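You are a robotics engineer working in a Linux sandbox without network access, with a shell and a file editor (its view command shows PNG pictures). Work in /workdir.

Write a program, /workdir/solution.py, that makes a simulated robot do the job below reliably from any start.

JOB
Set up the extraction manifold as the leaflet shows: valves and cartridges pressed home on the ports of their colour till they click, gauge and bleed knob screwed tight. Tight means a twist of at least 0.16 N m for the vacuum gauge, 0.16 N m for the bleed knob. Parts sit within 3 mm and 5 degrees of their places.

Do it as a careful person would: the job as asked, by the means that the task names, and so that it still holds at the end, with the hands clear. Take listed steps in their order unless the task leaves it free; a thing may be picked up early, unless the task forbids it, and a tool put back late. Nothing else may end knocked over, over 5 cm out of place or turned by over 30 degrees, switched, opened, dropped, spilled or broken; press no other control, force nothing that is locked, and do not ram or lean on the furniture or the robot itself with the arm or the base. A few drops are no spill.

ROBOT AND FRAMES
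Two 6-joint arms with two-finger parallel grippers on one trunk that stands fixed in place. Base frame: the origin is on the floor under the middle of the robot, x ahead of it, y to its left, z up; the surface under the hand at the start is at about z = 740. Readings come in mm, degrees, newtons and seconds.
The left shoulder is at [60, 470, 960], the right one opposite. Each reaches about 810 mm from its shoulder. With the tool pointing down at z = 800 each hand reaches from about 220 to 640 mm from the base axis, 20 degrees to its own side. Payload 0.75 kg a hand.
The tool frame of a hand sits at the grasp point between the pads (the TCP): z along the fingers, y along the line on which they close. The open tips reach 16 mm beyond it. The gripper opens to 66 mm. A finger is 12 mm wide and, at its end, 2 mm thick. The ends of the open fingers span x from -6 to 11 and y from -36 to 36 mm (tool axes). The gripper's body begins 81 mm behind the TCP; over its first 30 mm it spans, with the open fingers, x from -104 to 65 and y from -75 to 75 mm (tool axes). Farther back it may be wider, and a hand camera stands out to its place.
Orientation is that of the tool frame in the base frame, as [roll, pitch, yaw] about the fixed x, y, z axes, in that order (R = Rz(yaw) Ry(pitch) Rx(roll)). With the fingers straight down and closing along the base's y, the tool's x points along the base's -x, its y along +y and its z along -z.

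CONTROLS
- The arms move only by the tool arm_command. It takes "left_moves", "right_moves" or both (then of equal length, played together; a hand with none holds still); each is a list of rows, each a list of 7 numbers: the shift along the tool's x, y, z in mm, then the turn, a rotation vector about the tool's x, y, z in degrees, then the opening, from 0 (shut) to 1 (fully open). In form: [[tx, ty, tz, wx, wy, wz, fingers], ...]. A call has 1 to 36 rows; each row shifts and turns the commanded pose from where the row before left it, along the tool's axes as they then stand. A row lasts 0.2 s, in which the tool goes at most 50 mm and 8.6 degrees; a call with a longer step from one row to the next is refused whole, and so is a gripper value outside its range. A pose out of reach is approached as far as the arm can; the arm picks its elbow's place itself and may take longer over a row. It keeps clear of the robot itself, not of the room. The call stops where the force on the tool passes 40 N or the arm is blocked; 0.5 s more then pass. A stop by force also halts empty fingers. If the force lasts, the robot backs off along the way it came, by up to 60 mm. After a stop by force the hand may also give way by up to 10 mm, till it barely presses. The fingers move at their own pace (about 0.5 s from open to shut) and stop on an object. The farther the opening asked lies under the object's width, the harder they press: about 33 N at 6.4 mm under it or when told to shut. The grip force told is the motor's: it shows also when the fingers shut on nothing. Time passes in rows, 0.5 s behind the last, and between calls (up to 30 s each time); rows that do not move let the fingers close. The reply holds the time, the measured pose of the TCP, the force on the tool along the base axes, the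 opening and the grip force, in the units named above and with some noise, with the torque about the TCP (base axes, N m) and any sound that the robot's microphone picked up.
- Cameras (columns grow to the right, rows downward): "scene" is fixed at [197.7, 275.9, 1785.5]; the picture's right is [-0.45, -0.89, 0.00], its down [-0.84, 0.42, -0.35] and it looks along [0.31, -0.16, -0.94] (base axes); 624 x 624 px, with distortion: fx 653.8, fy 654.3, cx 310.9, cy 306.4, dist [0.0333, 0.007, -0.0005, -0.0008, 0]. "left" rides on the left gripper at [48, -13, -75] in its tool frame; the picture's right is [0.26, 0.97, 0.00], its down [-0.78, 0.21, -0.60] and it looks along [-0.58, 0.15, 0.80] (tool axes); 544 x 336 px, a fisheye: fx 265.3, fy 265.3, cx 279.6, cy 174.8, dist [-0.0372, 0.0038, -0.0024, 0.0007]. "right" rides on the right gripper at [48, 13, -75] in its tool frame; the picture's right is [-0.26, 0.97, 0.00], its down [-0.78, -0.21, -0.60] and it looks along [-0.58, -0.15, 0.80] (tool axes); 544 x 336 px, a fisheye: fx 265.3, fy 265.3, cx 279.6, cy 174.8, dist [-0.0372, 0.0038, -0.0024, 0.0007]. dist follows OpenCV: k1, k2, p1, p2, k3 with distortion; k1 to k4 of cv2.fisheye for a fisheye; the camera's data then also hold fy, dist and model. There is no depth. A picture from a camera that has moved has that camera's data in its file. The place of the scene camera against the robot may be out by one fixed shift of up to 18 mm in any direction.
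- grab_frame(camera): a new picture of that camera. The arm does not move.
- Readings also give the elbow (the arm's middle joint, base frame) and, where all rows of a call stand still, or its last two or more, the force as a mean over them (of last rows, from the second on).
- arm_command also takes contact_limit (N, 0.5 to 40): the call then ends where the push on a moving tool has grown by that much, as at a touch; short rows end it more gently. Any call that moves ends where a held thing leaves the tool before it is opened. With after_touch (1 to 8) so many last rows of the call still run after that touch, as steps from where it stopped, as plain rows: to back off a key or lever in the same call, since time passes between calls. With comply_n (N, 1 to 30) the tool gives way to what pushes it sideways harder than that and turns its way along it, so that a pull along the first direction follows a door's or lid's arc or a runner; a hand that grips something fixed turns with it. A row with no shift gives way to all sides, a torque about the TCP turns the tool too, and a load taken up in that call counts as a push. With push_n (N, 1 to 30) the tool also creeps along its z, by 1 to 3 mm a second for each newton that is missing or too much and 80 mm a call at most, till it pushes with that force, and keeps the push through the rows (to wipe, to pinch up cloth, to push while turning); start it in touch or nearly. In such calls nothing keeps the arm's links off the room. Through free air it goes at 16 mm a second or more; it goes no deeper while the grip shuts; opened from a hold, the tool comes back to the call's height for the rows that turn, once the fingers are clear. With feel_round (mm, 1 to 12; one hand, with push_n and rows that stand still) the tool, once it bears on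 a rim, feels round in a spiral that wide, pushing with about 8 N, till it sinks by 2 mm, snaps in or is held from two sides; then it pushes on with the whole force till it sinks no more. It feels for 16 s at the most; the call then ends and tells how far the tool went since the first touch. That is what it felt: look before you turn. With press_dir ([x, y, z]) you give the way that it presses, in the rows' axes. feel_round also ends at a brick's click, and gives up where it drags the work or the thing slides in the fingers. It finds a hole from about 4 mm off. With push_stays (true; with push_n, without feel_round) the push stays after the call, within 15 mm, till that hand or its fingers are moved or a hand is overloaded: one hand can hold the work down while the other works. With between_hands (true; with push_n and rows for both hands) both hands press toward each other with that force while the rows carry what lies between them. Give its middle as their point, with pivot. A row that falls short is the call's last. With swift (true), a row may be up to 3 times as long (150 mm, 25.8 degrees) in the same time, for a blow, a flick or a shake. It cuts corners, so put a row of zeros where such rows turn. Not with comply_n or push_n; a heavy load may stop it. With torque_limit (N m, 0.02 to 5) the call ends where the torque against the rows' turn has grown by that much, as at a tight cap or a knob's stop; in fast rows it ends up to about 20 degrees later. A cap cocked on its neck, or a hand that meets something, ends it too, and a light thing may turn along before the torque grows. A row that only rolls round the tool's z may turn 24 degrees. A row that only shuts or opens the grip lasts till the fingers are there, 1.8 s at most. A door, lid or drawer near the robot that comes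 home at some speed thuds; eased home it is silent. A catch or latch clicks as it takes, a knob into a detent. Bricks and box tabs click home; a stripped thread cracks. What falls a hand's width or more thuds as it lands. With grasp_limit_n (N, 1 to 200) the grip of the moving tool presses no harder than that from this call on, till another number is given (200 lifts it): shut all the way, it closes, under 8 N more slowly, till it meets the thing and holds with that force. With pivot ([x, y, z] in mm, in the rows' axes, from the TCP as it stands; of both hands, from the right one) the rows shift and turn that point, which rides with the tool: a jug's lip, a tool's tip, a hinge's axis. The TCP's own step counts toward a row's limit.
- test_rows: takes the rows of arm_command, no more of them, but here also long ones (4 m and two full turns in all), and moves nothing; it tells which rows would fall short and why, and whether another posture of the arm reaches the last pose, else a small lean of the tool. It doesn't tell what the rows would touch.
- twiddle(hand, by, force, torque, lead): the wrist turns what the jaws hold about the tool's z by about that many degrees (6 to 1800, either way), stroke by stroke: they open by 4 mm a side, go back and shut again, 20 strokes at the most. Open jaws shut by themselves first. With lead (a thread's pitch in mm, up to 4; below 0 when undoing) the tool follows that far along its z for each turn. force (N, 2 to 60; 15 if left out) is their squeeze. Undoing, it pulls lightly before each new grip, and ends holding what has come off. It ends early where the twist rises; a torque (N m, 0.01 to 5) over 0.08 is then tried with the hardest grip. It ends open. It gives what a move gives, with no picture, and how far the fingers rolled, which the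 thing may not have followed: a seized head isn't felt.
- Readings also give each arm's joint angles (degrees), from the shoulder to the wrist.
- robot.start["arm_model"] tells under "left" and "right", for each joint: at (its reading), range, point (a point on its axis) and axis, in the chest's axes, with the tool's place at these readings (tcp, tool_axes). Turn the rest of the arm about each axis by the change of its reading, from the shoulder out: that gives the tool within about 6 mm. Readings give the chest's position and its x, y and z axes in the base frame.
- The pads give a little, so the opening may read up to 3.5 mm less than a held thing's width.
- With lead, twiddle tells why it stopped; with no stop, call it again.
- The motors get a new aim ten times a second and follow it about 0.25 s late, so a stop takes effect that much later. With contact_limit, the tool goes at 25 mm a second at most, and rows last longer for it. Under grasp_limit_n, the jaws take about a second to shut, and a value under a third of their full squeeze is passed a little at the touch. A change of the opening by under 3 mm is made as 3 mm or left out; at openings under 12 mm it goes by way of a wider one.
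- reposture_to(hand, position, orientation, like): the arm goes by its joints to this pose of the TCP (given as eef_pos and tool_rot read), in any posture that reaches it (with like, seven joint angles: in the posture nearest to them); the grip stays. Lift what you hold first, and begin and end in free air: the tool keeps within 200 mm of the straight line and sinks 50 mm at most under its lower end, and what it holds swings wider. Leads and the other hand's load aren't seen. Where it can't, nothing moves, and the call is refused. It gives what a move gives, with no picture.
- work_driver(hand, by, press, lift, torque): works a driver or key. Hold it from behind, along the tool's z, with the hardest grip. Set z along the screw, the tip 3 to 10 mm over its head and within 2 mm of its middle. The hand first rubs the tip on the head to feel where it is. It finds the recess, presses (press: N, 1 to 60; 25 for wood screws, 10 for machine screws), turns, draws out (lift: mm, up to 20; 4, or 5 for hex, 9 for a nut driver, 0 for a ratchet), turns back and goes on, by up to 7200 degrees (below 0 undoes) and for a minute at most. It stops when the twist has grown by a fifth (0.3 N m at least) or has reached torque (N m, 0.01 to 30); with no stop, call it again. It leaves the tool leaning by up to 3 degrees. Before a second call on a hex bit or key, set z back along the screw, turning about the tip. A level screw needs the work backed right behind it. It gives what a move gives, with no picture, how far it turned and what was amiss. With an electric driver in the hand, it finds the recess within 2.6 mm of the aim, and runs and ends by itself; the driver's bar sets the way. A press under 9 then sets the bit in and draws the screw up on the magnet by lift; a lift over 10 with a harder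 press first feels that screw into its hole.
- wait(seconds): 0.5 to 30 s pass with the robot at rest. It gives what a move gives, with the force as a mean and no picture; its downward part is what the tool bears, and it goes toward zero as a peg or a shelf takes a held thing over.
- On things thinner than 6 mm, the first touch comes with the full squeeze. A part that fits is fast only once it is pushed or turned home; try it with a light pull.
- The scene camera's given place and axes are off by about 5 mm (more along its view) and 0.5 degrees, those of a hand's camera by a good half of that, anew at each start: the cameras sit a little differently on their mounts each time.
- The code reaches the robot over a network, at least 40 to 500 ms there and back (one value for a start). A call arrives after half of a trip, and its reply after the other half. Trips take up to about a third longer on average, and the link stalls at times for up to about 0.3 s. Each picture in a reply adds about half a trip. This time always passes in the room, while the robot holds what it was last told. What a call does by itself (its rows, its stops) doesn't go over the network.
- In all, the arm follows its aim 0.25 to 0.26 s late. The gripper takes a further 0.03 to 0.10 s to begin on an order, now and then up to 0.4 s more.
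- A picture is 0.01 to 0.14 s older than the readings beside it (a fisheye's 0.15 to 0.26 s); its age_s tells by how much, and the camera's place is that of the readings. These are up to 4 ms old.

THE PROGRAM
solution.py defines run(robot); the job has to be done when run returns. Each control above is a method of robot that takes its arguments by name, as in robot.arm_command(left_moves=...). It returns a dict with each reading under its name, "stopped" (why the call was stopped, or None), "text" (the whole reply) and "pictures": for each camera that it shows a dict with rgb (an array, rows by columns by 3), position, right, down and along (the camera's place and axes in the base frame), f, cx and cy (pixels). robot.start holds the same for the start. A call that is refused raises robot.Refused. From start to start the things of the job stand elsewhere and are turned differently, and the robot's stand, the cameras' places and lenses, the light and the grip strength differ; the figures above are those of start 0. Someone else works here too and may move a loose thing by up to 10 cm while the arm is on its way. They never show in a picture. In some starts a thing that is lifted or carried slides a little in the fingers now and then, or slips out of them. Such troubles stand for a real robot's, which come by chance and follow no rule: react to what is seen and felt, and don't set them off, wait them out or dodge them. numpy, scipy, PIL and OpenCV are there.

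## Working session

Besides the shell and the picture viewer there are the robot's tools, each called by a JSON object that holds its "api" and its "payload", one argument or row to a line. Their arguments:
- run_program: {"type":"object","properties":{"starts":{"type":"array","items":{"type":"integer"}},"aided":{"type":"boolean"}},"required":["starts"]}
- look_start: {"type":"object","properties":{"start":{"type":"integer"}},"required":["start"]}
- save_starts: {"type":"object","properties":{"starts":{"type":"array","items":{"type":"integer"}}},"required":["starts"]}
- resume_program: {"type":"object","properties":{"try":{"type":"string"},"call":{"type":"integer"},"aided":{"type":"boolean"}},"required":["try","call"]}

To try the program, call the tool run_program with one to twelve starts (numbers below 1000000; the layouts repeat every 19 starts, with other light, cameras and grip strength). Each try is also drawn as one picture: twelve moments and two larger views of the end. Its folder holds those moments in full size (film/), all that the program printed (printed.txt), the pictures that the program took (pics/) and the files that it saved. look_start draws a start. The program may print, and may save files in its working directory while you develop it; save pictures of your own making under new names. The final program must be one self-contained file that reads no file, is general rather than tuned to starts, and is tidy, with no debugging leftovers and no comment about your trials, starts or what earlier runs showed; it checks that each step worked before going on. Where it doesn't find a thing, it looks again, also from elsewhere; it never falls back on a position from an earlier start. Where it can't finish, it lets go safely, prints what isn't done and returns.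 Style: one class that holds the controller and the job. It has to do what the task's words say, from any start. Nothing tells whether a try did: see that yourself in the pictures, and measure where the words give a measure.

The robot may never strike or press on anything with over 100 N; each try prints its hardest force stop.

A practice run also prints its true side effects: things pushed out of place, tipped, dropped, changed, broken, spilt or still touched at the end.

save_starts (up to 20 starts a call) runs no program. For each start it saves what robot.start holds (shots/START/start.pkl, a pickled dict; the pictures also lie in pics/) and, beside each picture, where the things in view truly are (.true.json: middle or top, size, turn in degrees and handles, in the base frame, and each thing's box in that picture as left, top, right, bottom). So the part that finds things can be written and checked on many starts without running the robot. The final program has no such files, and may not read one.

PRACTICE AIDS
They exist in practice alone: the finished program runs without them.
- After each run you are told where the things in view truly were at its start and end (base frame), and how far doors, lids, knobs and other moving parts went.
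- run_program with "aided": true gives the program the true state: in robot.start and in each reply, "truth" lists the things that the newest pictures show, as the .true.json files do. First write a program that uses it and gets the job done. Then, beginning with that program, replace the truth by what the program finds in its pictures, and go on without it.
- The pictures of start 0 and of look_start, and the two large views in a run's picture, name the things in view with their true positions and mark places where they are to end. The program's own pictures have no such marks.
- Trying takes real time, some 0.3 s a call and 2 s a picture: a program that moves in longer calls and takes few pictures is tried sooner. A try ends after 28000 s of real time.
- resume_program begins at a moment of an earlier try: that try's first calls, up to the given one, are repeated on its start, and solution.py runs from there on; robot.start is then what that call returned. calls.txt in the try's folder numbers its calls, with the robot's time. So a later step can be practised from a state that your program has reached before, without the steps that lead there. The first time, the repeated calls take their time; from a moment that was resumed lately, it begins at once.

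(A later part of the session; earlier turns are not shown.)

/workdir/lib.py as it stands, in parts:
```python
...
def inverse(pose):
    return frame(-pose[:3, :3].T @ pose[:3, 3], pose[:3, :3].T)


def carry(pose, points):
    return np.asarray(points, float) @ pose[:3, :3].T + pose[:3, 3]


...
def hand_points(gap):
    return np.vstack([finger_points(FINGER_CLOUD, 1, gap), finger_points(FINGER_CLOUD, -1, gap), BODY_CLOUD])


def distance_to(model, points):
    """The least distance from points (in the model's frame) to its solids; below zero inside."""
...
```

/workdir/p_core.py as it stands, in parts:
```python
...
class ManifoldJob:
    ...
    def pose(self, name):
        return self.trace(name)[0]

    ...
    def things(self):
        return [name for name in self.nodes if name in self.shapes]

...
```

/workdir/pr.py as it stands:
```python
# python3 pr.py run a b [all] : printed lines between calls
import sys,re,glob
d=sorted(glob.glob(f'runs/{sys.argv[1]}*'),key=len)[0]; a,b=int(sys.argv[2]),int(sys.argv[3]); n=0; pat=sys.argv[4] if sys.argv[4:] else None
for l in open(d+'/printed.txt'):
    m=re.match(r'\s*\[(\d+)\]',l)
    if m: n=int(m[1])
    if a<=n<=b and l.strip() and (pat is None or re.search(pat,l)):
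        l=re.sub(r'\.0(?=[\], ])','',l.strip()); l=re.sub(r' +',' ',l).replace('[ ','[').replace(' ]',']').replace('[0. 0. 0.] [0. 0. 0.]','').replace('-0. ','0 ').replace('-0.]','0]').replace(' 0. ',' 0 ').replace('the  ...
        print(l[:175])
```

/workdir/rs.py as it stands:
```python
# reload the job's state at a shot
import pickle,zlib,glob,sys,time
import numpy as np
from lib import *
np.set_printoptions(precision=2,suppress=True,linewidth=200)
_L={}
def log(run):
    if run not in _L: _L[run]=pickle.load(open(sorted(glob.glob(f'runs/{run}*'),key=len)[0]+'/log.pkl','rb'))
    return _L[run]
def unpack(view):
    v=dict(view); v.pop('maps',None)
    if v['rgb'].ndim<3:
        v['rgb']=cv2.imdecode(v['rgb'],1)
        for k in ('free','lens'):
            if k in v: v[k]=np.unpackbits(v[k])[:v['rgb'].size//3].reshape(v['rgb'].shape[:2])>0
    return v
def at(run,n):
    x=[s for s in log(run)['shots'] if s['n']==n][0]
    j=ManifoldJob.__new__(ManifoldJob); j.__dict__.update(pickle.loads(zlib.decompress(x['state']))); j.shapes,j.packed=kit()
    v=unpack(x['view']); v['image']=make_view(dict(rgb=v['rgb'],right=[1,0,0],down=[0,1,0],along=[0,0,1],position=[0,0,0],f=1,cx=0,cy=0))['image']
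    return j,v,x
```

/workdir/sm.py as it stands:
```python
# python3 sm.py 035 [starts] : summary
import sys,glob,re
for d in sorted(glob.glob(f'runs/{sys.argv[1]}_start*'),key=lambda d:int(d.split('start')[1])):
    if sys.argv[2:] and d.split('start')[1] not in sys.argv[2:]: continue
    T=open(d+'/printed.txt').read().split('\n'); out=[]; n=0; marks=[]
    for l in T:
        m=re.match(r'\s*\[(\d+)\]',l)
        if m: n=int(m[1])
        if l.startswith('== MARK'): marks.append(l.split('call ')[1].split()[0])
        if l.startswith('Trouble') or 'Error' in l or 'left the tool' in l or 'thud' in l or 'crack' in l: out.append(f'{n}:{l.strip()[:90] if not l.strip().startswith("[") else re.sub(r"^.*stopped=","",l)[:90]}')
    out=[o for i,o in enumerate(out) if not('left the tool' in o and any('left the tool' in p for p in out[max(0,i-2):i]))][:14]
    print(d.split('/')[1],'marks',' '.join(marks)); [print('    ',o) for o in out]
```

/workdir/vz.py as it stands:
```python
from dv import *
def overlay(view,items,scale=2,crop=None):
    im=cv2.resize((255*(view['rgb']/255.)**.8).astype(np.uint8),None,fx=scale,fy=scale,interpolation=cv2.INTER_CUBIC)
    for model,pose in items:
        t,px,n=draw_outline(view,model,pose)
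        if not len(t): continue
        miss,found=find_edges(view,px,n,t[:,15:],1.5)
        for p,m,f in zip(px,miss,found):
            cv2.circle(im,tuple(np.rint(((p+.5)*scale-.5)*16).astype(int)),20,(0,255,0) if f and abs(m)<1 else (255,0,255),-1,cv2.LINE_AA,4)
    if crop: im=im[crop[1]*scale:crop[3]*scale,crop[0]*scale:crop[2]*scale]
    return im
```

```bash
cd /workdir && python3 sm.py 035 && python3 pr.py 035_start2 80 100
```

```text
035_start1 marks 13 76 113 152 190 223 524
     314:Trouble: the knob does not get tight.
     337:stopped in row 27 (right hand): the held thing left the tool; the commanded pose is now th
     385:Trouble: the knob does not get tight.
     454:Trouble: the knob does not get tight.
     524:Trouble: the knob does not get tight.
035_start2 marks 13 55 140 177 250 289 416 551 593 665 747 789 825 911 995 1035 1072 1075
     94:Trouble: the vial 1 does not sit right.
     214:Trouble: the vial 3 does not sit right.
     380:Trouble: the knob does not get tight.
035_start3 marks 13 53 197 233 268 307 391 466 511 595 685 727 763 850 934 980 1019 1022
     96:Trouble: the vial 1 does not sit right.
     138:Trouble: the vial 1 does not sit right.
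     146:Trouble: the tank is not where it was.
035_start4 marks 13 67 104 138 173 206 284 416 859
     23:Trouble: the rack is not where it was.
     533:Trouble: the lid does not go into its place.
     632:Trouble: the lid does not go into its place.
     748:Trouble: the lid does not go into its place.
     859:Trouble: the lid does not go into its place.
035_start5 marks 13 59 106 257 445 488 570 679 697
     391:Trouble: the vial 3 does not go into its place.
     692:Trouble: the lid is not where it was.
     697:Trouble: the lid is out of reach.
     697:Trouble: the lid is out of reach.
     697:Trouble: the lid is out of reach.
035_start6 marks 13 56 94 159 196 235 317 403 443 515 592 635 677 759 842 888
     852:Trouble: the green cartridge is not in the fingers.
     866:Trouble: the tray is not where it was.
     877:Trouble: the tray is not where it was.
     888:Trouble: the tray is not where it was.
035_start7 marks 13 56 97 136 177 212 292 370 415 495 585 630 675 761 847 886 923 926
035_start8 marks 13 56 96 130 167 203 515
     283:stopped in row 24 (right hand): the held thing left the tool; the commanded pose is now th
     302:Trouble: the knob does not get tight.
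     371:Trouble: the knob does not get tight.
     441:Trouble: the knob does not get tight.
     511:Trouble: the knob does not get tight.
035_start9 marks 13 60 102 159 197 237 342 494 536 621 707 747 788 872 957 996 1034 1037
     250:Trouble: the knob is not where it was.
     458:Trouble: the gauge does not get tight.
035_start10 marks 13 55 89 128 167 452 604 703 748 986
     296:Trouble: the vial 4 does not go into its place.
     425:Trouble: the vial 4 does not go into its place.
     542:Trouble: the knob does not get tight.
     828:Trouble: the yellow valve did not click.
     889:Trouble: the yellow valve did not click.
     930:Trouble: the yellow valve did not click.
     973:Trouble: the yellow valve did not click.
035_start11 marks 13 52 96 135 172 209 288 317
     302:Trouble: the gauge is not in the fingers.
     302:Trouble: the gauge was not found.
     302:Trouble: the gauge was not found.
     302:Trouble: the gauge was not found.
035_start12 marks 13 71 110 146 183 223 490
     23:Trouble: the rack is not where it was.
     309:Trouble: the knob does not get tight.
     368:Trouble: the knob does not get tight.
     427:Trouble: the knob does not get tight.
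     486:Trouble: the knob does not get tight.
[86] left vial 1: ok 0.79/38/s0 0.79/38/s0 [0. 0 0] [0 0 0] true [535, -6, 810] yaw -89 tilt 1 z [774, 846] e-t [12.2 1.7 -1.8]
[86] left tank: ok 0.69/88/s0 0.69/89/s0 [0. 0 -0.2] [0. 0 0.]
[86] left rack: ok 0.96/27/s0 [0. 0 0.] [0. 0 0.]
[94] left tank: ok 0.83/176/s1 0.83/175/s0 [-0.2 0.6 -0.3] [0.1 0 0]
[94] left rack: ok 0.93/42/s3 [1. -0.2 0.1] [0. 0 0.6]
[94] left vial 1: ok 0.61/45/s8 0.70/52/s3 [-1.1 0.6 -0.7] [-1. -3.3 0]
Trouble: the vial 1 does not sit right.
plan vial 1 {'at': 64, 'width': 22, 'weight': 0.2, 'lean': 32, 'spare': 10, 'hover': 14, 'entry': 4, 'push': 3, 'from': 43.2, 'to': -30, 'score': -8.4}
[98] left tank: ok 0.94/188/s0 [0.2 -0.3 -0.1] [0 0 0]
[98] left vial 1: ok 0.70/52/s0 0.68/50/s0 [-0.1 0 -0.1] [0.1 0 -0.2]
[100] left tank: ok 0.85/141/s0 0.84/139/s1 [0.1 -0.3 -0.1] [0. 0 0.1]
[100] left vial 1: FAIL 0.57/43/s0 0.60/45/s0  true [536, -7, 792] yaw -90 tilt 0 z [756, 828] e-t [11.4 3.1 2.1]
```

```bash
cd /workdir && cat bb.py bx.py t45.py t46.py
```

```text
from rs import *
import lib
from multiprocessing import Pool
def view_of(b):
    v=unpack(b['view']); v['image']=make_view(dict(rgb=v['rgb'],right=[1,0,0],down=[0,1,0],along=[0,0,1],position=[0,0,0],f=1,cx=0,cy=0))['image']; v['pose']=b['cam']; new=lit_area(v['rgb']); v['free']=(v['free']|~v['lens'])&new; return v
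SH=kit()[0]
def outline(b,model,pose):
    eye=b['cam'][:3,3]; table=visible_edges(model,carry(inverse(pose),eye))
    for o,p in b['others'].items():
        back=inverse(p); table=table[~hidden(SH[o],carry(back,eye),carry(back@pose,table[:,:3]))]
    return shape([table])
def slip(b,s,t):
    j=ManifoldJob.__new__(ManifoldJob); j.nodes={'x':{'local':b['local']}}; return spin(b['pose'])@j.slip('x',s,t)@spin(b['pose']).T
def tilt(p): return np.degrees(np.arccos(min(p[2,2],1)))
def one(b,model,s=2.0,t=4.0):
    v=view_of(b); return locate(v,outline(b,model,b['pose']),b['pose'],b['prior']+doubt(0.08,0.04)+slip(b,s,t))
def bench(B,model,tag,s=2.0,t=4.0):
    global _f
    def _f(i):
        f=one(B[i],model,s,t); return (tilt(f['pose']),f['share'],f['count']) if f else (np.nan,0,0)
    _f.__qualname__='_f'
    with Pool(2) as p: R=np.array(p.map(_f,range(len(B))))
    T=np.array([b['t']['tilt'] for b in B]); e=R[:,0]-T; big=T>=4
    print(tag,'n',len(B),'share %.2f'%R[:,1].mean(),'| small tilts: |e|>1.5 %.2f >2.5 %.2f mean %.2f'%((abs(e[~big])>1.5).mean(),(abs(e[~big])>2.5).mean(),np.nanmean(e[~big])),'| big (%d): |e|>1.5 %.2f >2.5 %.2f mean %.2f'%(big.sum(),(abs(e[big])>1.5).mean(),(abs(e[big])>2.5).mean(),np.nanmean(e[big])) if big.any() else '',flush=True)
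    return R,T
def residuals(B,groups,walls,drums,window=4):
    # groups: dict name -> edge table; prints median miss in px and found share per group after the fit
    model=shape(list(groups.values()),walls,drums=drums); out={}
    for b in B:
        f=one(b,model,1.0,2.0)
        if not f: continue
        v=view_of(b)
        for k,m in list({k:shape([g],drums=drums) for k,g in groups.items()}.items())+[(f'wall{i}',shape([np.zeros((0,18))],[w],drums=drums)) for i,w in enumerate(walls)]:
            o=outline(b,m,f['pose'])
            if not len(o['edges']): continue
            t,px,n=draw_outline(v,o,f['pose'])
            if len(t): miss,ok=find_edges(v,px,n,t[:,15:],window); out.setdefault(k,[]).append((np.median(miss[ok]) if ok.any() else np.nan,ok.mean(),len(t),(ok&(abs(miss)<1)).mean()))
    for k,r in out.items(): r=np.array(r); print(f'  {k}: miss {np.nanmedian(r[:,0]):.2f} iqr {np.subtract(*np.nanpercentile(r[:,0],[75,25])):.2f} found {r[:,1].mean():.2f} good {r[:,3].mean():.2f} n {r[:,2].mean():.0f}')
# extract held-thing shots: python3 bx.py 035
from rs import *
import rs
TN={'vial':'amber vial','rack':'vial rack','lid':'manifold lid','valve':'flow valve','cartridge':'extraction cartridge','gauge':'vacuum gauge','knob':'bleed knob'}
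out=[]
for d in sorted(glob.glob(f'runs/{sys.argv[1]}_start*')):
    run=d.split('/')[1]
    for x in log(run)['shots']:
        hand=x['view']['camera'].split()[0]
        if hand=='scene': continue
        j=ManifoldJob.__new__(ManifoldJob); j.__dict__.update(pickle.loads(zlib.decompress(x['state']))); j.shapes,j.packed=kit()
        name=j.held(hand)
        if not name: continue
        kind=[k for k in TN if k in name][0]; T=[t for t in x['truth'] if t['name']==TN[kind]]
        if not T: continue
        c=carry(j.pose(name),UP*height_of(j.shapes[name])/2); t=min(T,key=lambda t:np.linalg.norm(c-t['centre']))
        if np.linalg.norm(c-t['centre'])>15: continue
        pose,cam,link=j.relation(name,hand+' camera')
        out.append(dict(run=run,n=x['n'],name=name,kind=kind,view=x['view'],pose=pose,cam=cam,prior=link@j.spread@link.T,local=j.nodes[name]['local'],t=t,
            others={o:j.pose(o) for o in j.things() if o!=name and np.linalg.norm(j.pose(o)[:3,3]-pose[:3,3])<300}))
    rs._L.clear()
for kind in TN:
    b=[o for o in out if o['kind']==kind]; pickle.dump(b,open(f'B_{kind}.pkl','wb')); print(kind,len(b))
from bb import *
B=[b for b in pickle.load(open('B_vial.pkl','rb')) if b['t']['tilt']<=1][::8]; print(len(B))
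A=(0.6,-0.6,-1)
def near(c,tone=DARK):
    c=c.copy(); c[:,12:15]=unit(c[:,:3]*[1,1,0]); return c
def far(c):
    c=c.copy(); c[:,12:15]=-unit(c[:,:3]*[1,1,0]); return c
for mouth,z in ((9.1,72),):
    g=dict(top=circle(0,0,z,10.7,A,-1,40),low=circle(0,0,45.8,10.9,LIGHT,1,40),up=circle(0,0,58.3,10.9,DARK,1,40),foot=circle(0,0,0,10.8,A,1),mouthN=near(circle(0,0,z,mouth,DARK,0,40)))
    residuals(B,g,[(0,0,10.85,1,45.8,A)],[(0,0,11,0,72)],3)
from bb import *
exec(open('vz.py').read())
B=[b for b in pickle.load(open('B_vial.pkl','rb'))][7::76]
ims=[]
for b in B:
    v=view_of(b); im=(255*(v['rgb']/255.)**.6).astype(np.uint8); im[~v['lens'],0]=200; im[~lit_area(v['rgb']),2]=200; ims.append(cv2.resize(im,None,fx=.6,fy=.6))
sheet(ims,3,'v/a.png')
```

```bash
cd /workdir && python3 show.py 035_start2 94 98 100 102 s=2 crop=130,20,430,260 c=2 && python3 pr.py 035_start2 205 216 | tail -8; python3 pr.py 035_start3 90 147 "vial|Trouble|tank: FAIL"
```

```text
[206] left vial 3: ok 0.68/46/s0 0.62/42/s0 [0.2 -0.1 0] [0 -0.1 0] true [533, 105, 810] yaw -88 tilt 1 z [774, 847] e-t [12.9 2.5 -0.6]
[206] left tank: ok 0.90/150/s1 [0.1 0.2 -0.2] [0. 0 0]
[206] left rack: ok 0.57/65/s0 0.78/89/s1 [-0.6 0.1 -0.1] [0 0 0.3]
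[214] left tank: ok 0.95/189/s1 [0.2 -0.4 -0.2] [0. 0 0.]
[214] left rack: ok 0.90/118/s1 [-0.3 0.7 0.1] [0. 0 0]
[214] left vial 3: ok 0.56/41/s3 0.60/43/s2 [-0.7 0.2 -0.4] [0 -2.4 0.1]
Trouble: the vial 3 does not sit right.
plan vial 3 {'at': 64, 'width': 22, 'weight': 0.2, 'lean': 16, 'spare': 10, 'hover': 14, 'entry': 4, 'push': 3, 'from': 63.1, 'to': -30, 'score': 6.6}
[96] left vial 1: ok 0.36/27/s1 0.70/52/s5 [0.9 2.2 -1.8] [-2.4 -3.4 0.2]
Trouble: the vial 1 does not sit right.
plan vial 1 {'at': 64, 'width': 22, 'weight': 0.2, 'lean': 36, 'spare': 10, 'hover': 14, 'entry': 4, 'push': 3, 'from': 42, 'to': -85, 'score': -3.5}
[100] left vial 1: ok 0.65/48/s0 0.65/48/s0 [0.1 0.2 -0.2] [0.1 -0.1 0.1]
[102] left vial 1: ok 0.60/45/s0 0.60/45/s0 [0. -0.1 -0.4] [0.1 0 0]
[104] left vial 1: FAIL 0.39/29/s0 0.51/38/s1  true [537, -3, 792] yaw -128 tilt 0 z [756, 828] e-t [-2.8 5.2 1.7]
[106] left tank: FAIL 0.58/53/s3 0.61/54/s1 
[106] left vial 1: FAIL 0.39/29/s1 0.59/44/s3  true [537, -3, 792] yaw -128 tilt 0 z [756, 828] e-t [-2.8 5.2 1.7]
[112] left vial 1: ok 0.46/24/s2 0.79/41/s4 [-2.4 -1.8 -0.7] [0.9 2. -1.2] true [536, -3, 792] yaw -128 tilt 1 z [756, 828] e-t [-2. 4.4 0.2]
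[114] left vial 1: ok 0.70/57/s4 0.67/56/s1 [-1. -0.3 -0.2] [0.1 1.1 0.7] true [520, 9, 817] yaw -126 tilt 0 z [781, 853] e-t [-2. 4.1 -0.3]
[116] left vial 1: ok 0.84/69/s3 0.87/71/s0 [-0.3 -0.2 -0.2] [0.2 0.2 1.1] true [517, 28, 965] yaw -127 tilt 2 z [929, 1001] e-t [-1.6 3.2 -0.4]
[118] left vial 1: ok 0.72/60/s0 0.84/69/s0 [-0.1 -0.1 -0.1] [0.1 0 0.4] true [533, 1, 899] yaw -127 tilt 2 z [863, 935] e-t [-1.9 2.8 -0.9]
[120] left vial 1: ok 0.66/54/s0 0.66/55/s0 [0 0 0] [0. 0 0.] true [537, -3, 834] yaw -127 tilt 1 z [798, 870] e-t [-2. 2.8 0.3]
[122] left vial 1: ok 0.65/55/s0 0.77/65/s0 [0.4 -1.6 -0.1] [-1.2 -0.3 0] true [535, -3, 822] yaw -128 tilt 1 z [785, 858] e-t [-3.1 2.5 -2.3]
[131] left vial 1: ok 0.66/43/s0 0.67/43/s0 [0.1 -0.2 0.1] [-0.1 -0.1 -0.2] true [534, -2, 806] yaw -127 tilt 1 z [770, 842] e-t [-2.7 4.2 -1.6]
[138] left vial 1: ok 0.57/42/s5 0.65/48/s2 [-0.4 0.7 -0.5] [-1.9 -2.2 0]
Trouble: the vial 1 does not sit right.
plan vial 1 {'at': 64, 'width': 22, 'weight': 0.2, 'lean': 36, 'spare': 10, 'hover': 14, 'entry': 4, 'push': 3, 'from': 40.4, 'to': -85, 'score': -3.8}
[142] left vial 1: ok 0.68/50/s0 0.69/51/s0 [0.1 0 -0.2] [0. -0.1 0.2]
[144] left vial 1: FAIL 0.59/44/s0 0.59/44/s0  true [536, -5, 792] yaw -128 tilt 0 z [756, 828] e-t [-3.5 5.3 1.8]
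[146] left tank: FAIL 0.29/45/s2 0.46/72/s4 
[146] left vial 1: FAIL 0.36/27/s1 0.41/31/s3  true [536, -5, 792] yaw -128 tilt 0 z [756, 828] e-t [-3.5 5.3 1.8]
Trouble: the tank is not where it was.
```

View /workdir/v/a.png

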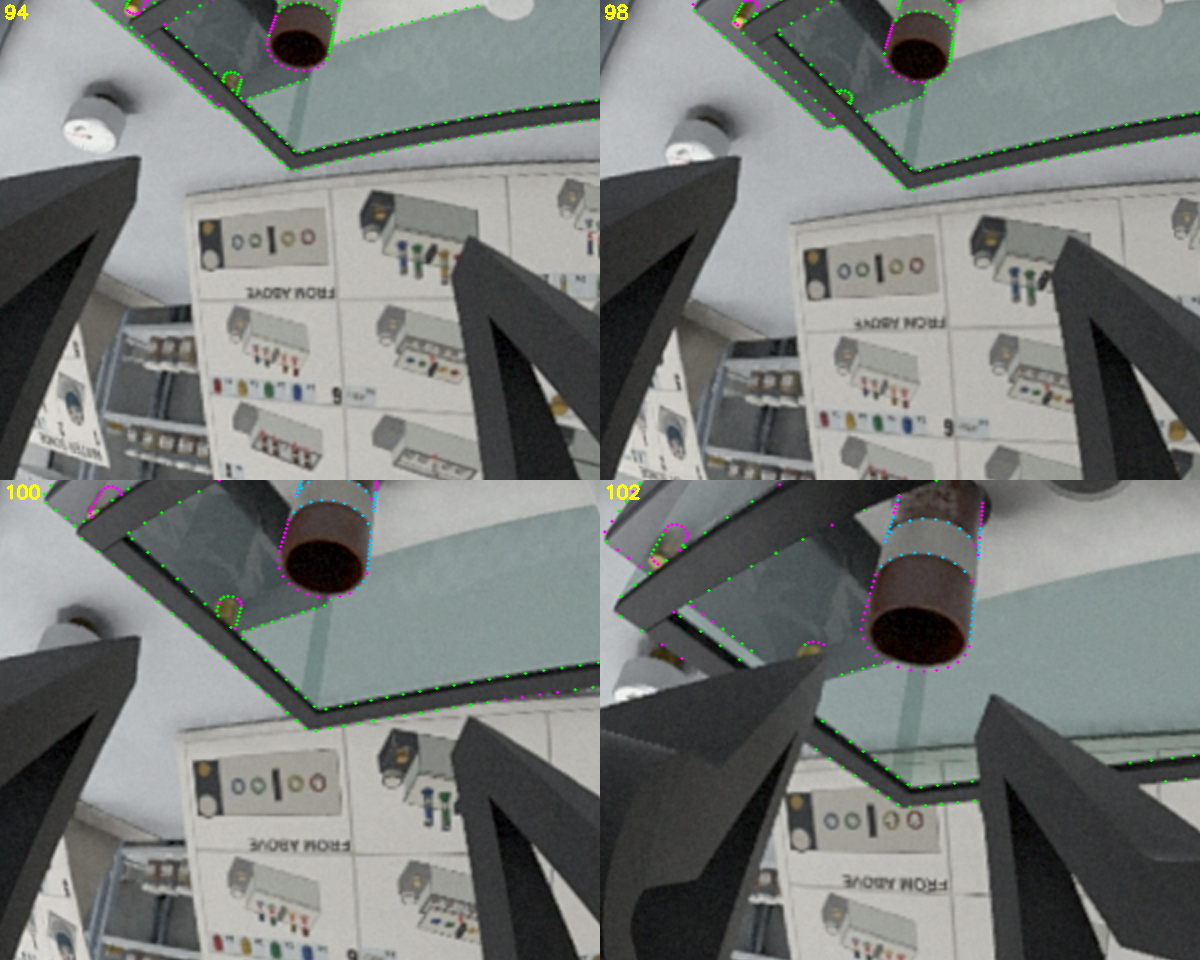

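```bash
cd /workdir && python3 pr.py 035_start6 838 870; python3 - <<'E'
from rs import *
L=log('035_start6')
last=None
for n,k,kw,r in L['calls']:
    if n<755: continue
    T=[(t['centre'],t['tilt']) for t in r.get('truth') or [] if 'cartridge' in t['name'] and t['centre'][0]<500]
    if T and T!=last: print(n,r.get('time'),T); last=T
E
python3 show.py 035_start6 843-856 c=3 s=0.8
```

```text
[838] t=1818.5 stopped=None ['heard: snap']
push 23 [1.2, -0.4, 17.8] [-1.5 -1.5 -7.9]
== MARK red cartridge pressed home call 842 t=1827.5
plan green cartridge {'at': 30, 'width': 16, 'weight': 0.1, 'lean': 48, 'spare': 16, 'hover': 12, 'entry': 2.3, 'push': 9, 'from': 99.5, 'to': 45, 'score': 9.6}
[846] right tray: ok 0.63/170/s3 0.62/169/s2 [-1.7 -1.4 -0.6] [-0.1 0.2 -0.2]
[848] right tray: ok 0.63/172/s3 0.63/173/s1 [-1.1 -0.3 -0.5] [0. 0.1 -0.1]
[850] right tray: ok 0.62/156/s1 0.62/157/s0 [0.2 -0.4 0.3] [0 0 0.]
[852] right tray: FAIL 0.53/73/s1 0.53/73/s0 
Trouble: the green cartridge is not in the fingers.
[860] scene tray: ok 0.72/256/s0 [0. -0.1 -0.1] [0. 0 0]
plan green cartridge {'at': 30, 'width': 16, 'weight': 0.1, 'lean': 48, 'spare': 16, 'hover': 12, 'entry': 2.3, 'push': 9, 'from': 99.8, 'to': 45, 'score': 9.6}
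[862] right tray: ok 0.65/177/s1 0.64/176/s1 [1.5 0.8 -0.2] [0.1 -0.1 0.1]
[864] right tray: ok 0.62/165/s1 0.62/165/s1 [-0.3 0.2 -0.4] [0 0.1 0.2]
[866] right tray: FAIL 0.53/133/s3 0.60/151/s2 
Trouble: the tray is not where it was.
755 1657.8 [([375.0, -58.0, 749.0], 88)]
```

View /workdir/v/a.png

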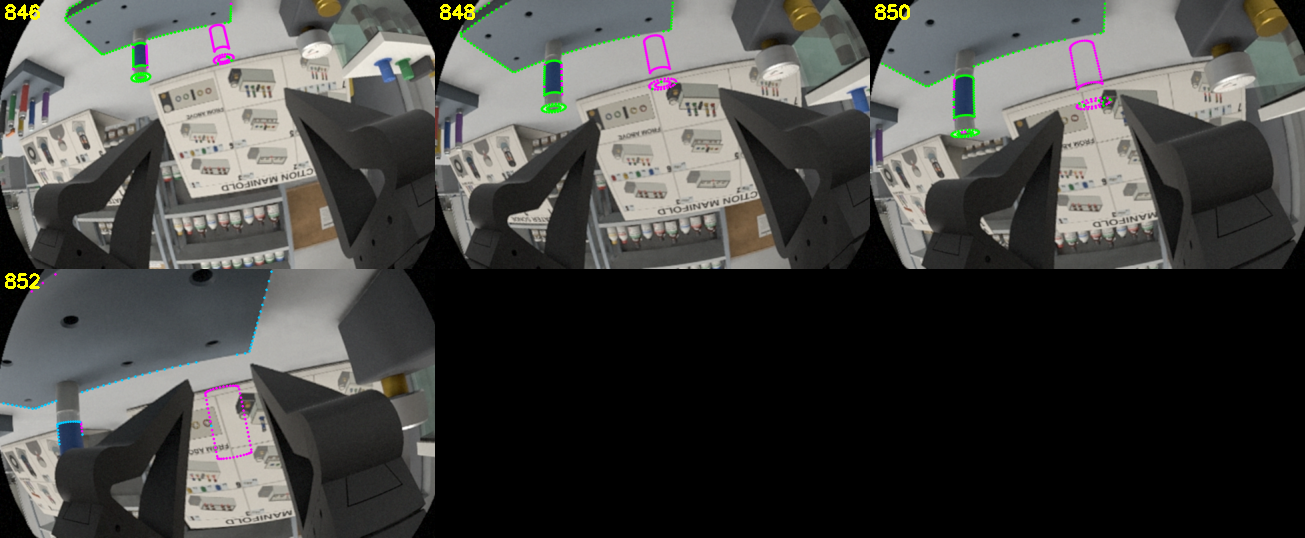

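```bash
cd /workdir && python3 - <<'E'
from rs import *
L=log('035_start6')
last=None
for n,k,kw,r in L['calls']:
    T=sorted([(t['centre'],t['tilt']) for t in r.get('truth') or [] if 'cartridge' in t['name'] and t['centre'][0]<530 and t['centre'][1]>-400 and t['centre'][2]<800])
    if T and T!=last and n<760: print(n,r.get('time'),T); last=T
E
grep -n "thud\|heard" runs/035_start6/printed.txt | head -20; ls runs/035_start6
```

```text
332 763.2 [([406.0, -149.0, 749.0], 88)]
333 764.6 [([376.0, -63.0, 749.0], 88)]
334 765.9 [([375.0, -58.0, 749.0], 88)]
300:   [511] t=1211.1 stopped=None ['heard: snap']
343:   [588] t=1364.6 stopped=None ['heard: snap']
362:   [631] t=1441.5 stopped=None ['heard: snap']
383:   [673] t=1508.9 stopped=None ['heard: snap']
428:   [755] t=1657.8 stopped=None ['heard: snap']
472:   [838] t=1818.5 stopped=None ['heard: snap']
calls.txt
film
film.png
log.pkl
pics
printed.txt
solution.py
state_13.txt
state_159.txt
state_196.txt
state_235.txt
state_317.txt
state_403.txt
state_443.txt
state_515.txt
state_56.txt
state_592.txt
state_635.txt
state_677.txt
state_759.txt
state_842.txt
state_888.txt
state_94.txt
```

```bash
cd /workdir && python3 pr.py 035_start6 317 336; python3 - <<'E'
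from rs import *
L=log('035_start6')
for n,k,kw,r in L['calls']:
    if 317<=n<=334:
        print(n,k,r.get('time'),r.get('right_eef_pos'),r.get('right_tool_rot'),r.get('right_finger_gap'),[(t['name'][:12],t['centre'],t['tilt']) for t in r.get('truth') or [] if ('cartridge' in t['name'] or 'gauge' in t['name']) and t['centre'][0]<600 and t['centre'][1]>-400 and (t['tilt']>0 or 'gauge' in t['name'])])
E
python3 show.py 035_start6 317-334 c=3 s=0.8
```

```text
[319] right tank: ok 0.94/147/s2 [0. 1.2 -0.2] [0. 0 0.1]
[321] right tank: ok 0.98/119/s0 [0. -0.2 -0.3] [-0.1 0 0.]
[323] right tank: ok 0.92/121/s3 [-0.6 -0.5 0.8] [-0.1 0 0.1]
[325] right gauge: ok 0.94/59/s0 [0 0.7 0.2] [0. 0 0]
[327] right gauge: ok 0.97/60/s0 [0.1 -0.2 0.1] [0. 0 0.]
[329] right gauge: ok 0.87/54/s0 0.87/54/s0 [0. 0 0.2] [0. 0 0]
[331] right gauge: FAIL 0.56/35/s2 0.56/35/s0  true [629, -179, 757] yaw -66 tilt 0 z [740, 773] e-t [-1.4 5.3 -0.5]
[336] right gauge: ok 0.60/33/s1 0.77/43/s1 [1.4 0.4 0.2] [0.3 -2.4 -0.2] true [629, -179, 757] yaw -66 tilt 0 z [740, 773] e-t [-1.1 5.3 -0.5]
317 arm_command 738.0 [461.3, -89.2, 911.6] [-177.4, 31.3, -156.8] 66.0 []
318 arm_command 742.7 [522.5, -128.9, 884.5] [-179.3, 18.7, -127.3] 66.0 []
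319 grab_frame None None None None []
320 arm_command 745.3 [545.7, -98.8, 850.2] [-178.8, 19.4, -127.1] 66.0 []
321 grab_frame None None None None []
322 arm_command 747.6 [568.9, -73.5, 848.6] [-178.7, 19.1, -127.0] 66.0 []
323 grab_frame None None None None []
324 arm_command 753.0 [607.0, -178.6, 867.1] [-178.0, 19.5, -177.2] 66.0 []
325 grab_frame None None None None []
326 arm_command 755.8 [623.8, -178.0, 823.7] [-178.0, 19.6, -177.2] 66.0 []
327 grab_frame None None None None []
328 arm_command 758.6 [629.1, -179.2, 796.7] [-178.0, 19.7, -177.1] 53.0 []
329 grab_frame None None None None []
330 arm_command 761.4 [628.2, -180.3, 772.7] [-177.8, 19.5, -177.1] 53.0 []
331 grab_frame None None None None [('extraction c', [557.0, -182.0, 787.0], 1)]
332 arm_command 763.2 [627.8, -178.3, 772.2] [-178.1, 19.7, -177.0] 53.0 [('extraction c', [406.0, -149.0, 749.0], 88)]
333 arm_command 764.6 [628.1, -180.0, 772.0] [-177.9, 19.6, -177.0] 53.0 [('extraction c', [376.0, -63.0, 749.0], 88)]
334 arm_command 765.9 [628.5, -179.0, 773.7] [-177.9, 19.6, -176.5] 53.0 [('extraction c', [375.0, -58.0, 749.0], 88)]
```

View /workdir/v/a.png

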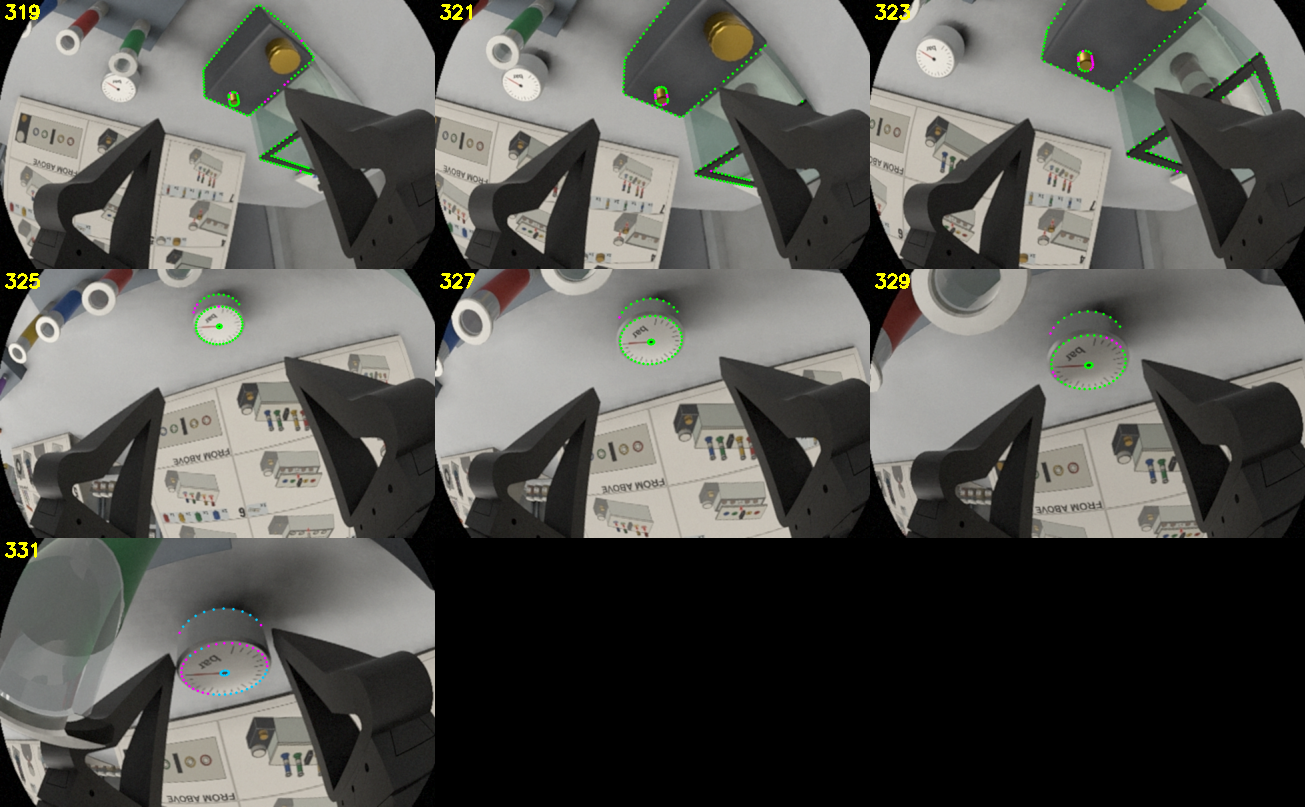

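```bash
cd /workdir && grep "^plan" runs/035_start*/printed.txt | sed -E "s/runs.035_start//; s/.printed.txt:plan//; s/'at'.*'lean'/lean/; s/'spare.*'from'/from/; s/[{}':]//g" | awk '{s=$NF; if (s<8) print}' | head -70; python3 - <<'E'
from rs import *
j,v,x=at('035_start6',331)
p=j.pose('right'); 
for o in j.things():
    if o=='gauge': continue
    pts=carry(inverse(j.pose(o))@p,hand_points(53)); d=distance_to(j.shapes[o],pts)
    if d<40: print(o,d)
c=j.pose('green cartridge'); print(c[:3,3], carry(inverse(p),carry(c,[[0,0,75],[0,0,60]])), j.nodes['right camera']['local'][:3,3])
E
```

```text
1 vial 1 lean 28.0, from 63.1, to -35.0, score 2.2
1 vial 2 lean 28.0, from 68.0, to -85.0, score 5.3
1 vial 4 lean 16.0, from 58.0, to -85.0, score 7.1
10 vial 1 lean 28.0, from 86.5, to -30.0, score 1.5
10 vial 2 lean 28.0, from 71.5, to -85.0, score 5.1
10 vial 4 lean 16.0, from 61.5, to -85.0, score 7.2
10 knob lean 40.0, from 15.0, to 20.0, score 6.7
11 vial 1 lean 32.0, from 99.6, to -30.0, score 1.1
11 vial 2 lean 28.0, from 99.6, to -85.0, score 4.7
11 vial 4 lean 16.0, from 104.7, to -85.0, score 6.9
11 gauge lean 36.0, from 25.0, to 40.0, score -1.5
12 vial 1 lean 32.0, from 99.7, to -25.0, score 0.1
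12 vial 2 lean 20.0, from 64.6, to -45.0, score 4.3
12 vial 4 lean 16.0, from 59.7, to -85.0, score 6.6
12 knob lean 36.0, from 20.0, to 55.0, score 7.4
2 vial 1 lean 36.0, from 43.5, to -45.0, score -0.1
2 vial 1 lean 32.0, from 43.2, to -30.0, score -8.4
2 vial 2 lean 32.0, from 38.3, to -5.0, score 3.3
2 vial 3 lean 16.0, from 63.1, to -30.0, score 6.6
2 vial 4 lean 16.0, from 58.4, to -85.0, score 6.0
2 lid lean 60.0, from 90.0, to 0.7, score 5.1
3 vial 1 lean 36.0, from 42.7, to -85.0, score 3.3
3 vial 1 lean 36.0, from 42.0, to -85.0, score -3.5
3 vial 1 lean 36.0, from 40.4, to -85.0, score -3.8
3 vial 1 lean 36.0, from 40.0, to -85.0, score -3.9
3 vial 2 lean 20.0, from 67.6, to -45.0, score 5.3
3 vial 4 lean 16.0, from 57.4, to -85.0, score 6.6
4 vial 1 lean 36.0, from 60.3, to -85.0, score 3.5
4 vial 2 lean 28.0, from 70.3, to -85.0, score 7.0
4 vial 4 lean 16.0, from 75.2, to -85.0, score 7.2
5 vial 1 lean 40.0, from 77.2, to -85.0, score 0.4
5 vial 2 lean 20.0, from 47.3, to -45.0, score 4.3
5 vial 4 lean 16.0, from 37.4, to -85.0, score 6.6
5 lid lean 44.0, from 90.0, to 1.6, score 7.9
6 vial 1 lean 36.0, from 54.3, to -85.0, score 1.8
6 vial 2 lean 20.0, from 74.3, to -45.0, score 4.8
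6 vial 4 lean 16.0, from 69.2, to -85.0, score 6.6
6 gauge lean 20.0, from -0.0, to 50.0, score 6.3
7 vial 1 lean 28.0, from 86.7, to -30.0, score 2.5
7 vial 2 lean 28.0, from 81.6, to -85.0, score 5.6
7 vial 4 lean 16.0, from 71.5, to -85.0, score 7.3
8 vial 1 lean 28.0, from 88.6, to -40.0, score 1.3
8 vial 2 lean 28.0, from 83.5, to -85.0, score 6.0
8 vial 4 lean 16.0, from 73.4, to -85.0, score 7.6
9 vial 1 lean 32.0, from 73.8, to -75.0, score 1.6
9 vial 2 lean 20.0, from 68.7, to -50.0, score 4.7
9 vial 4 lean 16.0, from 78.6, to -85.0, score 5.4
tank 37.648692332684895
tray 38.599536409868776
green cartridge 7.521428064116727
red cartridge 9.168917394395393
blue cartridge 25.147172305180895
[ 555.36 -177.11  748.99] [[ 50.44  -2.52 -71.52]
 [ 55.54  -2.46 -57.42]] [ 52.67  14.83 -77.14]
```

```bash
cd /workdir && python3 pr.py 035_start11 288 320; python3 - <<'E'
from rs import *
L=log('035_start11')
for n,k,kw,r in L['calls']:
    if 294<=n<=308 and k!='grab_frame':
        print(n,r.get('right_eef_pos'),r.get('right_tool_rot'),r.get('right_finger_gap'),r.get('right_contact_force'),[(t['name'][:12],t['centre'],t['tilt']) for t in r.get('truth') or [] if ('gauge' in t['name'] or 'tank' in t['name']) and t['centre'][1]>-400])
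E
python3 show.py 035_start11 295-312 c=3 s=0.8
```

```text
[290] right tank: ok 0.79/139/s7 0.90/160/s5 [2.2 2. 1.5] [0.1 -0.3 0.4]
[292] right tank: ok 0.76/84/s1 0.85/93/s1 [-0.3 0.6 -0.2] [0. 0.1 -0.1]
[294] right tank: ok 0.85/89/s5 0.86/91/s2 [-1. -1.4 -0.7] [-0.1 -0.1 0.1]
[296] right gauge: ok 0.95/55/s0 [-0.9 0.6 0.] [0. 0 0.]
[298] right gauge: ok 0.95/53/s0 [-0.4 -0.1 0] [0 0 0]
[300] right gauge: ok 0.72/38/s9 0.75/40/s3 [0.4 0.7 1.2] [0 0.1 0]
[302] right gauge: FAIL 0.46/24/s3 0.50/26/s2  true [631, -67, 757] yaw -84 tilt 0 z [740, 773] e-t [0.3 3.9 -0.4]
Trouble: the gauge is not in the fingers.
Trouble: the gauge was not found.
Trouble: the gauge was not found.
Trouble: the gauge was not found.
Traceback (most recent call last):
File "solution.py", line 1489, in guarded
try: f(j)
~^^^
File "solution.py", line 1496, in job
j.attempt(*action); j.k+=1; j.mark(text)
~~~~~~~~~^^^^^^^^^
File "solution.py", line 1416, in attempt
self.recover() if tries_left < 3 else None
~~~~~~~~~~~~^^
File "solution.py", line 1410, in recover
raise Trouble(f"the {name} was not found")
<run_path>.Trouble: the gauge was not found
== MARK end call 317 t=723.9
295 [589.4, -85.0, 867.7] [-176.4, 35.9, -149.9] 66.0 [-5.3, -5.2, -2.0] [('vacuum gauge', [631.0, -67.0, 757.0], 0)]
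297 [620.0, -72.4, 823.2] [-176.4, 35.9, -149.9] 65.8 [-3.6, -3.4, 0.6] [('vacuum gauge', [631.0, -67.0, 757.0], 0)]
299 [630.6, -66.2, 806.0] [-176.4, 36.4, -150.0] 52.7 [-13.8, -11.7, 2.1] [('vacuum gauge', [631.0, -67.0, 757.0], 0)]
301 [638.3, -67.9, 796.0] [-177.4, 38.0, -151.7] 52.2 [3.7, -2.6, 12.6] [('vacuum gauge', [631.0, -67.0, 757.0], 0)]
303 [638.3, -67.9, 795.3] [-178.0, 38.0, -152.3] 52.2 [6.2, -1.3, 14.5] [('vacuum gauge', [631.0, -67.0, 757.0], 0)]
304 [637.9, -68.3, 795.1] [-178.2, 38.0, -152.9] 52.4 [1.5, -7.6, 15.0] [('vacuum gauge', [631.0, -67.0, 757.0], 0)]
305 [637.9, -68.2, 795.1] [-178.1, 37.9, -152.7] 52.4 [6.3, -3.9, 17.3] [('vacuum gauge', [631.0, -67.0, 757.0], 0)]
306 [634.0, -68.5, 792.0] [179.8, 36.3, -153.9] 52.4 [6.6, -5.9, 13.8] [('vacuum gauge', [631.0, -67.0, 757.0], 0)]
307 [630.2, -68.3, 789.3] [178.4, 35.0, -154.4] 52.0 [8.5, -5.1, 15.3] [('vacuum gauge', [631.0, -67.0, 757.0], 0)]
308 [629.2, -68.2, 788.4] [178.0, 34.6, -154.5] 52.0 [10.6, -4.7, 16.0] [('vacuum gauge', [631.0, -67.0, 757.0], 0)]
```

View /workdir/v/a.png

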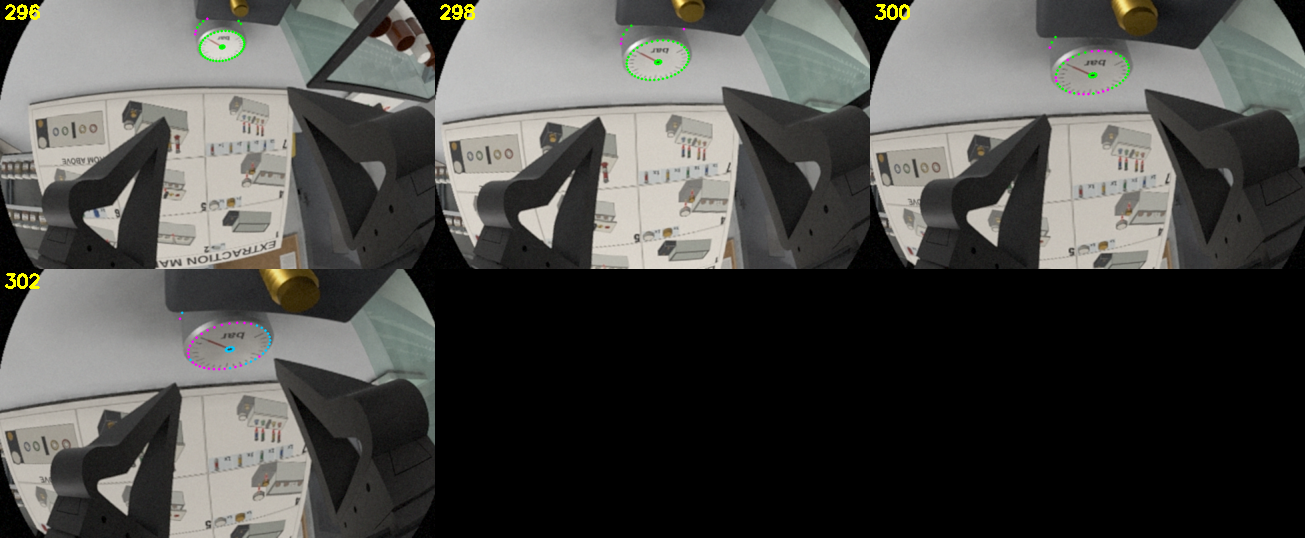

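```bash
cd /workdir && python3 pr.py 035_start10 748 830 "valve|push|Trouble|FAIL|stop" | cut -c1-170; python3 show.py 035_start10 795-828 c=3 s=0.8
```

```text
[748] left tank: FAIL 0.00/0/s0 0.00/0/s0 
plan yellow valve {'at': 24, 'width': 16.8, 'weight': 0, 'lean': 44, 'spare': 16, 'hover': 12, 'entry': 2.8, 'push': 9, 'from': 107.8, 'to': 45, 'score': 8.3}
[764] right yellow valve: ok 0.90/37/s1 [0.1 0.1 0.3] [0.1 0.1 0.] true [457, -179, 765] yaw -122 tilt 0 z [749, 780] e-t [-6.7 0.8 -0.8]
[766] right yellow valve: ok 0.85/35/s0 0.88/36/s0 [-0.1 0 0.1] [0.1 0 0.] true [458, -179, 783] yaw -122 tilt 0 z [768, 799] e-t [-6.9 1.1 0.1]
[768] right yellow valve: ok 0.76/31/s0 0.88/35/s0 [-0.1 0 0] [0. -0.1 0.] true [543, -14, 942] yaw -62 tilt 0 z [926, 958] e-t [-5.1 -0.4 -0.5]
[770] right yellow valve: ok 0.80/33/s0 0.85/35/s0 [0 0 0] [0.1 -0.1 0.] true [559, 5, 885] yaw -62 tilt 0 z [869, 900] e-t [-4.4 -0.9 -0.8]
[772] right yellow valve: ok 0.80/33/s0 0.85/35/s0 [0 0 0] [0.1 0 0.] true [558, 5, 876] yaw -62 tilt 1 z [861, 892] e-t [-4.4 -1.2 0.1]
[781] right yellow valve: ok 0.73/30/s0 0.80/32/s0 [-0.1 0 0] [0. 0 0.] true [559, 4, 866] yaw -61 tilt 1 z [850, 881] e-t [-4.9 -0.9 -0.9]
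[786] right yellow valve: ok 0.95/70/s10 [-1.2 -1.5 -1.7] [1.5 -1.5 0]
plan yellow valve {'at': 24, 'width': 16.8, 'weight': 0, 'lean': 48, 'spare': 16, 'hover': 12, 'entry': 2.8, 'push': 9, 'from': 22.5, 'to': -15, 'score': 8.1}
[791] left yellow valve: ok 0.96/72/s6 [0.9 0.9 -1.8] [-0.7 0.5 0.2]
[793] left yellow valve: ok 0.95/71/s2 [0. 0.2 -0.4] [0.1 0.1 -0.1]
[795] left yellow valve: ok 0.91/60/s0 [0 0.1 -0.1] [0.1 0.2 0]
[797] left yellow valve: ok 0.76/50/s0 0.74/49/s0 [0.1 0 0] [0 -0.2 0.]
[804] left yellow valve: ok 0.78/32/s7 0.97/39/s1 [-0.2 -0.5 1.2] [-0.7 0.3 0] true [559, 4, 863] yaw -61 tilt 0 z [847, 878] e-t [-6. -0.3 -0.2]
[810] left yellow valve: ok 0.56/22/s1 0.83/35/s0 [0.2 -0.4 -0.5] [-0.6 -0.6 0.1] true [556, 8, 889] yaw -61 tilt 1 z [873, 905] e-t [-5.3 -1.3 0.4]
[812] left yellow valve: ok 0.90/36/s0 [-0.1 -0.1 0.] [-0.2 -0.1 0.] true [518, 122, 942] yaw -36 tilt 0 z [926, 957] e-t [-4. -0.9 -0.3]
[814] left yellow valve: ok 0.88/35/s0 0.90/36/s0 [0. 0 0.] [0 -0.1 0.] true [546, 116, 887] yaw -36 tilt 0 z [872, 903] e-t [-4.5 -1.4 0.]
[816] left yellow valve: ok 0.80/32/s0 0.82/33/s0 [0. 0 0] [-0.1 0 0.] true [545, 113, 880] yaw -36 tilt 0 z [864, 895] e-t [-5. -0.8 -0.8]
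[828] left yellow valve: ok 0.60/24/s0 0.72/28/s0 [0. 0 0.] [0 -0.1 0] true [544, 115, 869] yaw -37 tilt 2 z [853, 885] e-t [-4.4 -1.4 0]
push 11 [5.1, -6.6, 14.1] [0.3 0.3 -2.2]
push 14 [5.4, -4.7, 14.9] [0.1 -0.4 -3.6]
push 17 [2.8, -0.9, 17.2] [0.1 -0.4 -3.9]
push 20 [4.2, -3.3, 19.7] [0. -0.4 -4.1]
push 23 [5.4, -5.2, 23.3] [-0.1 -0.7 -4.3]
push 26 [5.3, -6.2, 26.4] [-0.1 -0.7 -4.7]
push 29 [1, -0.4, 27.4] [-0.6 -1.2 -5.4]
push 32 [2.1, -1.9, 29.3] [-0.8 -1.6 -6.]
push 35 [1.6, -3.3, 32.2] [-1. -1.9 -6.5]
Trouble: the yellow valve did not click.
plan yellow valve {'at': 24, 'width': 16.8, 'weight': 0, 'lean': 20, 'spare': 16, 'hover': 12, 'entry': 2.8, 'push': 9, 'from': -0.7, 'to': -35, 'score': 11.3}
```

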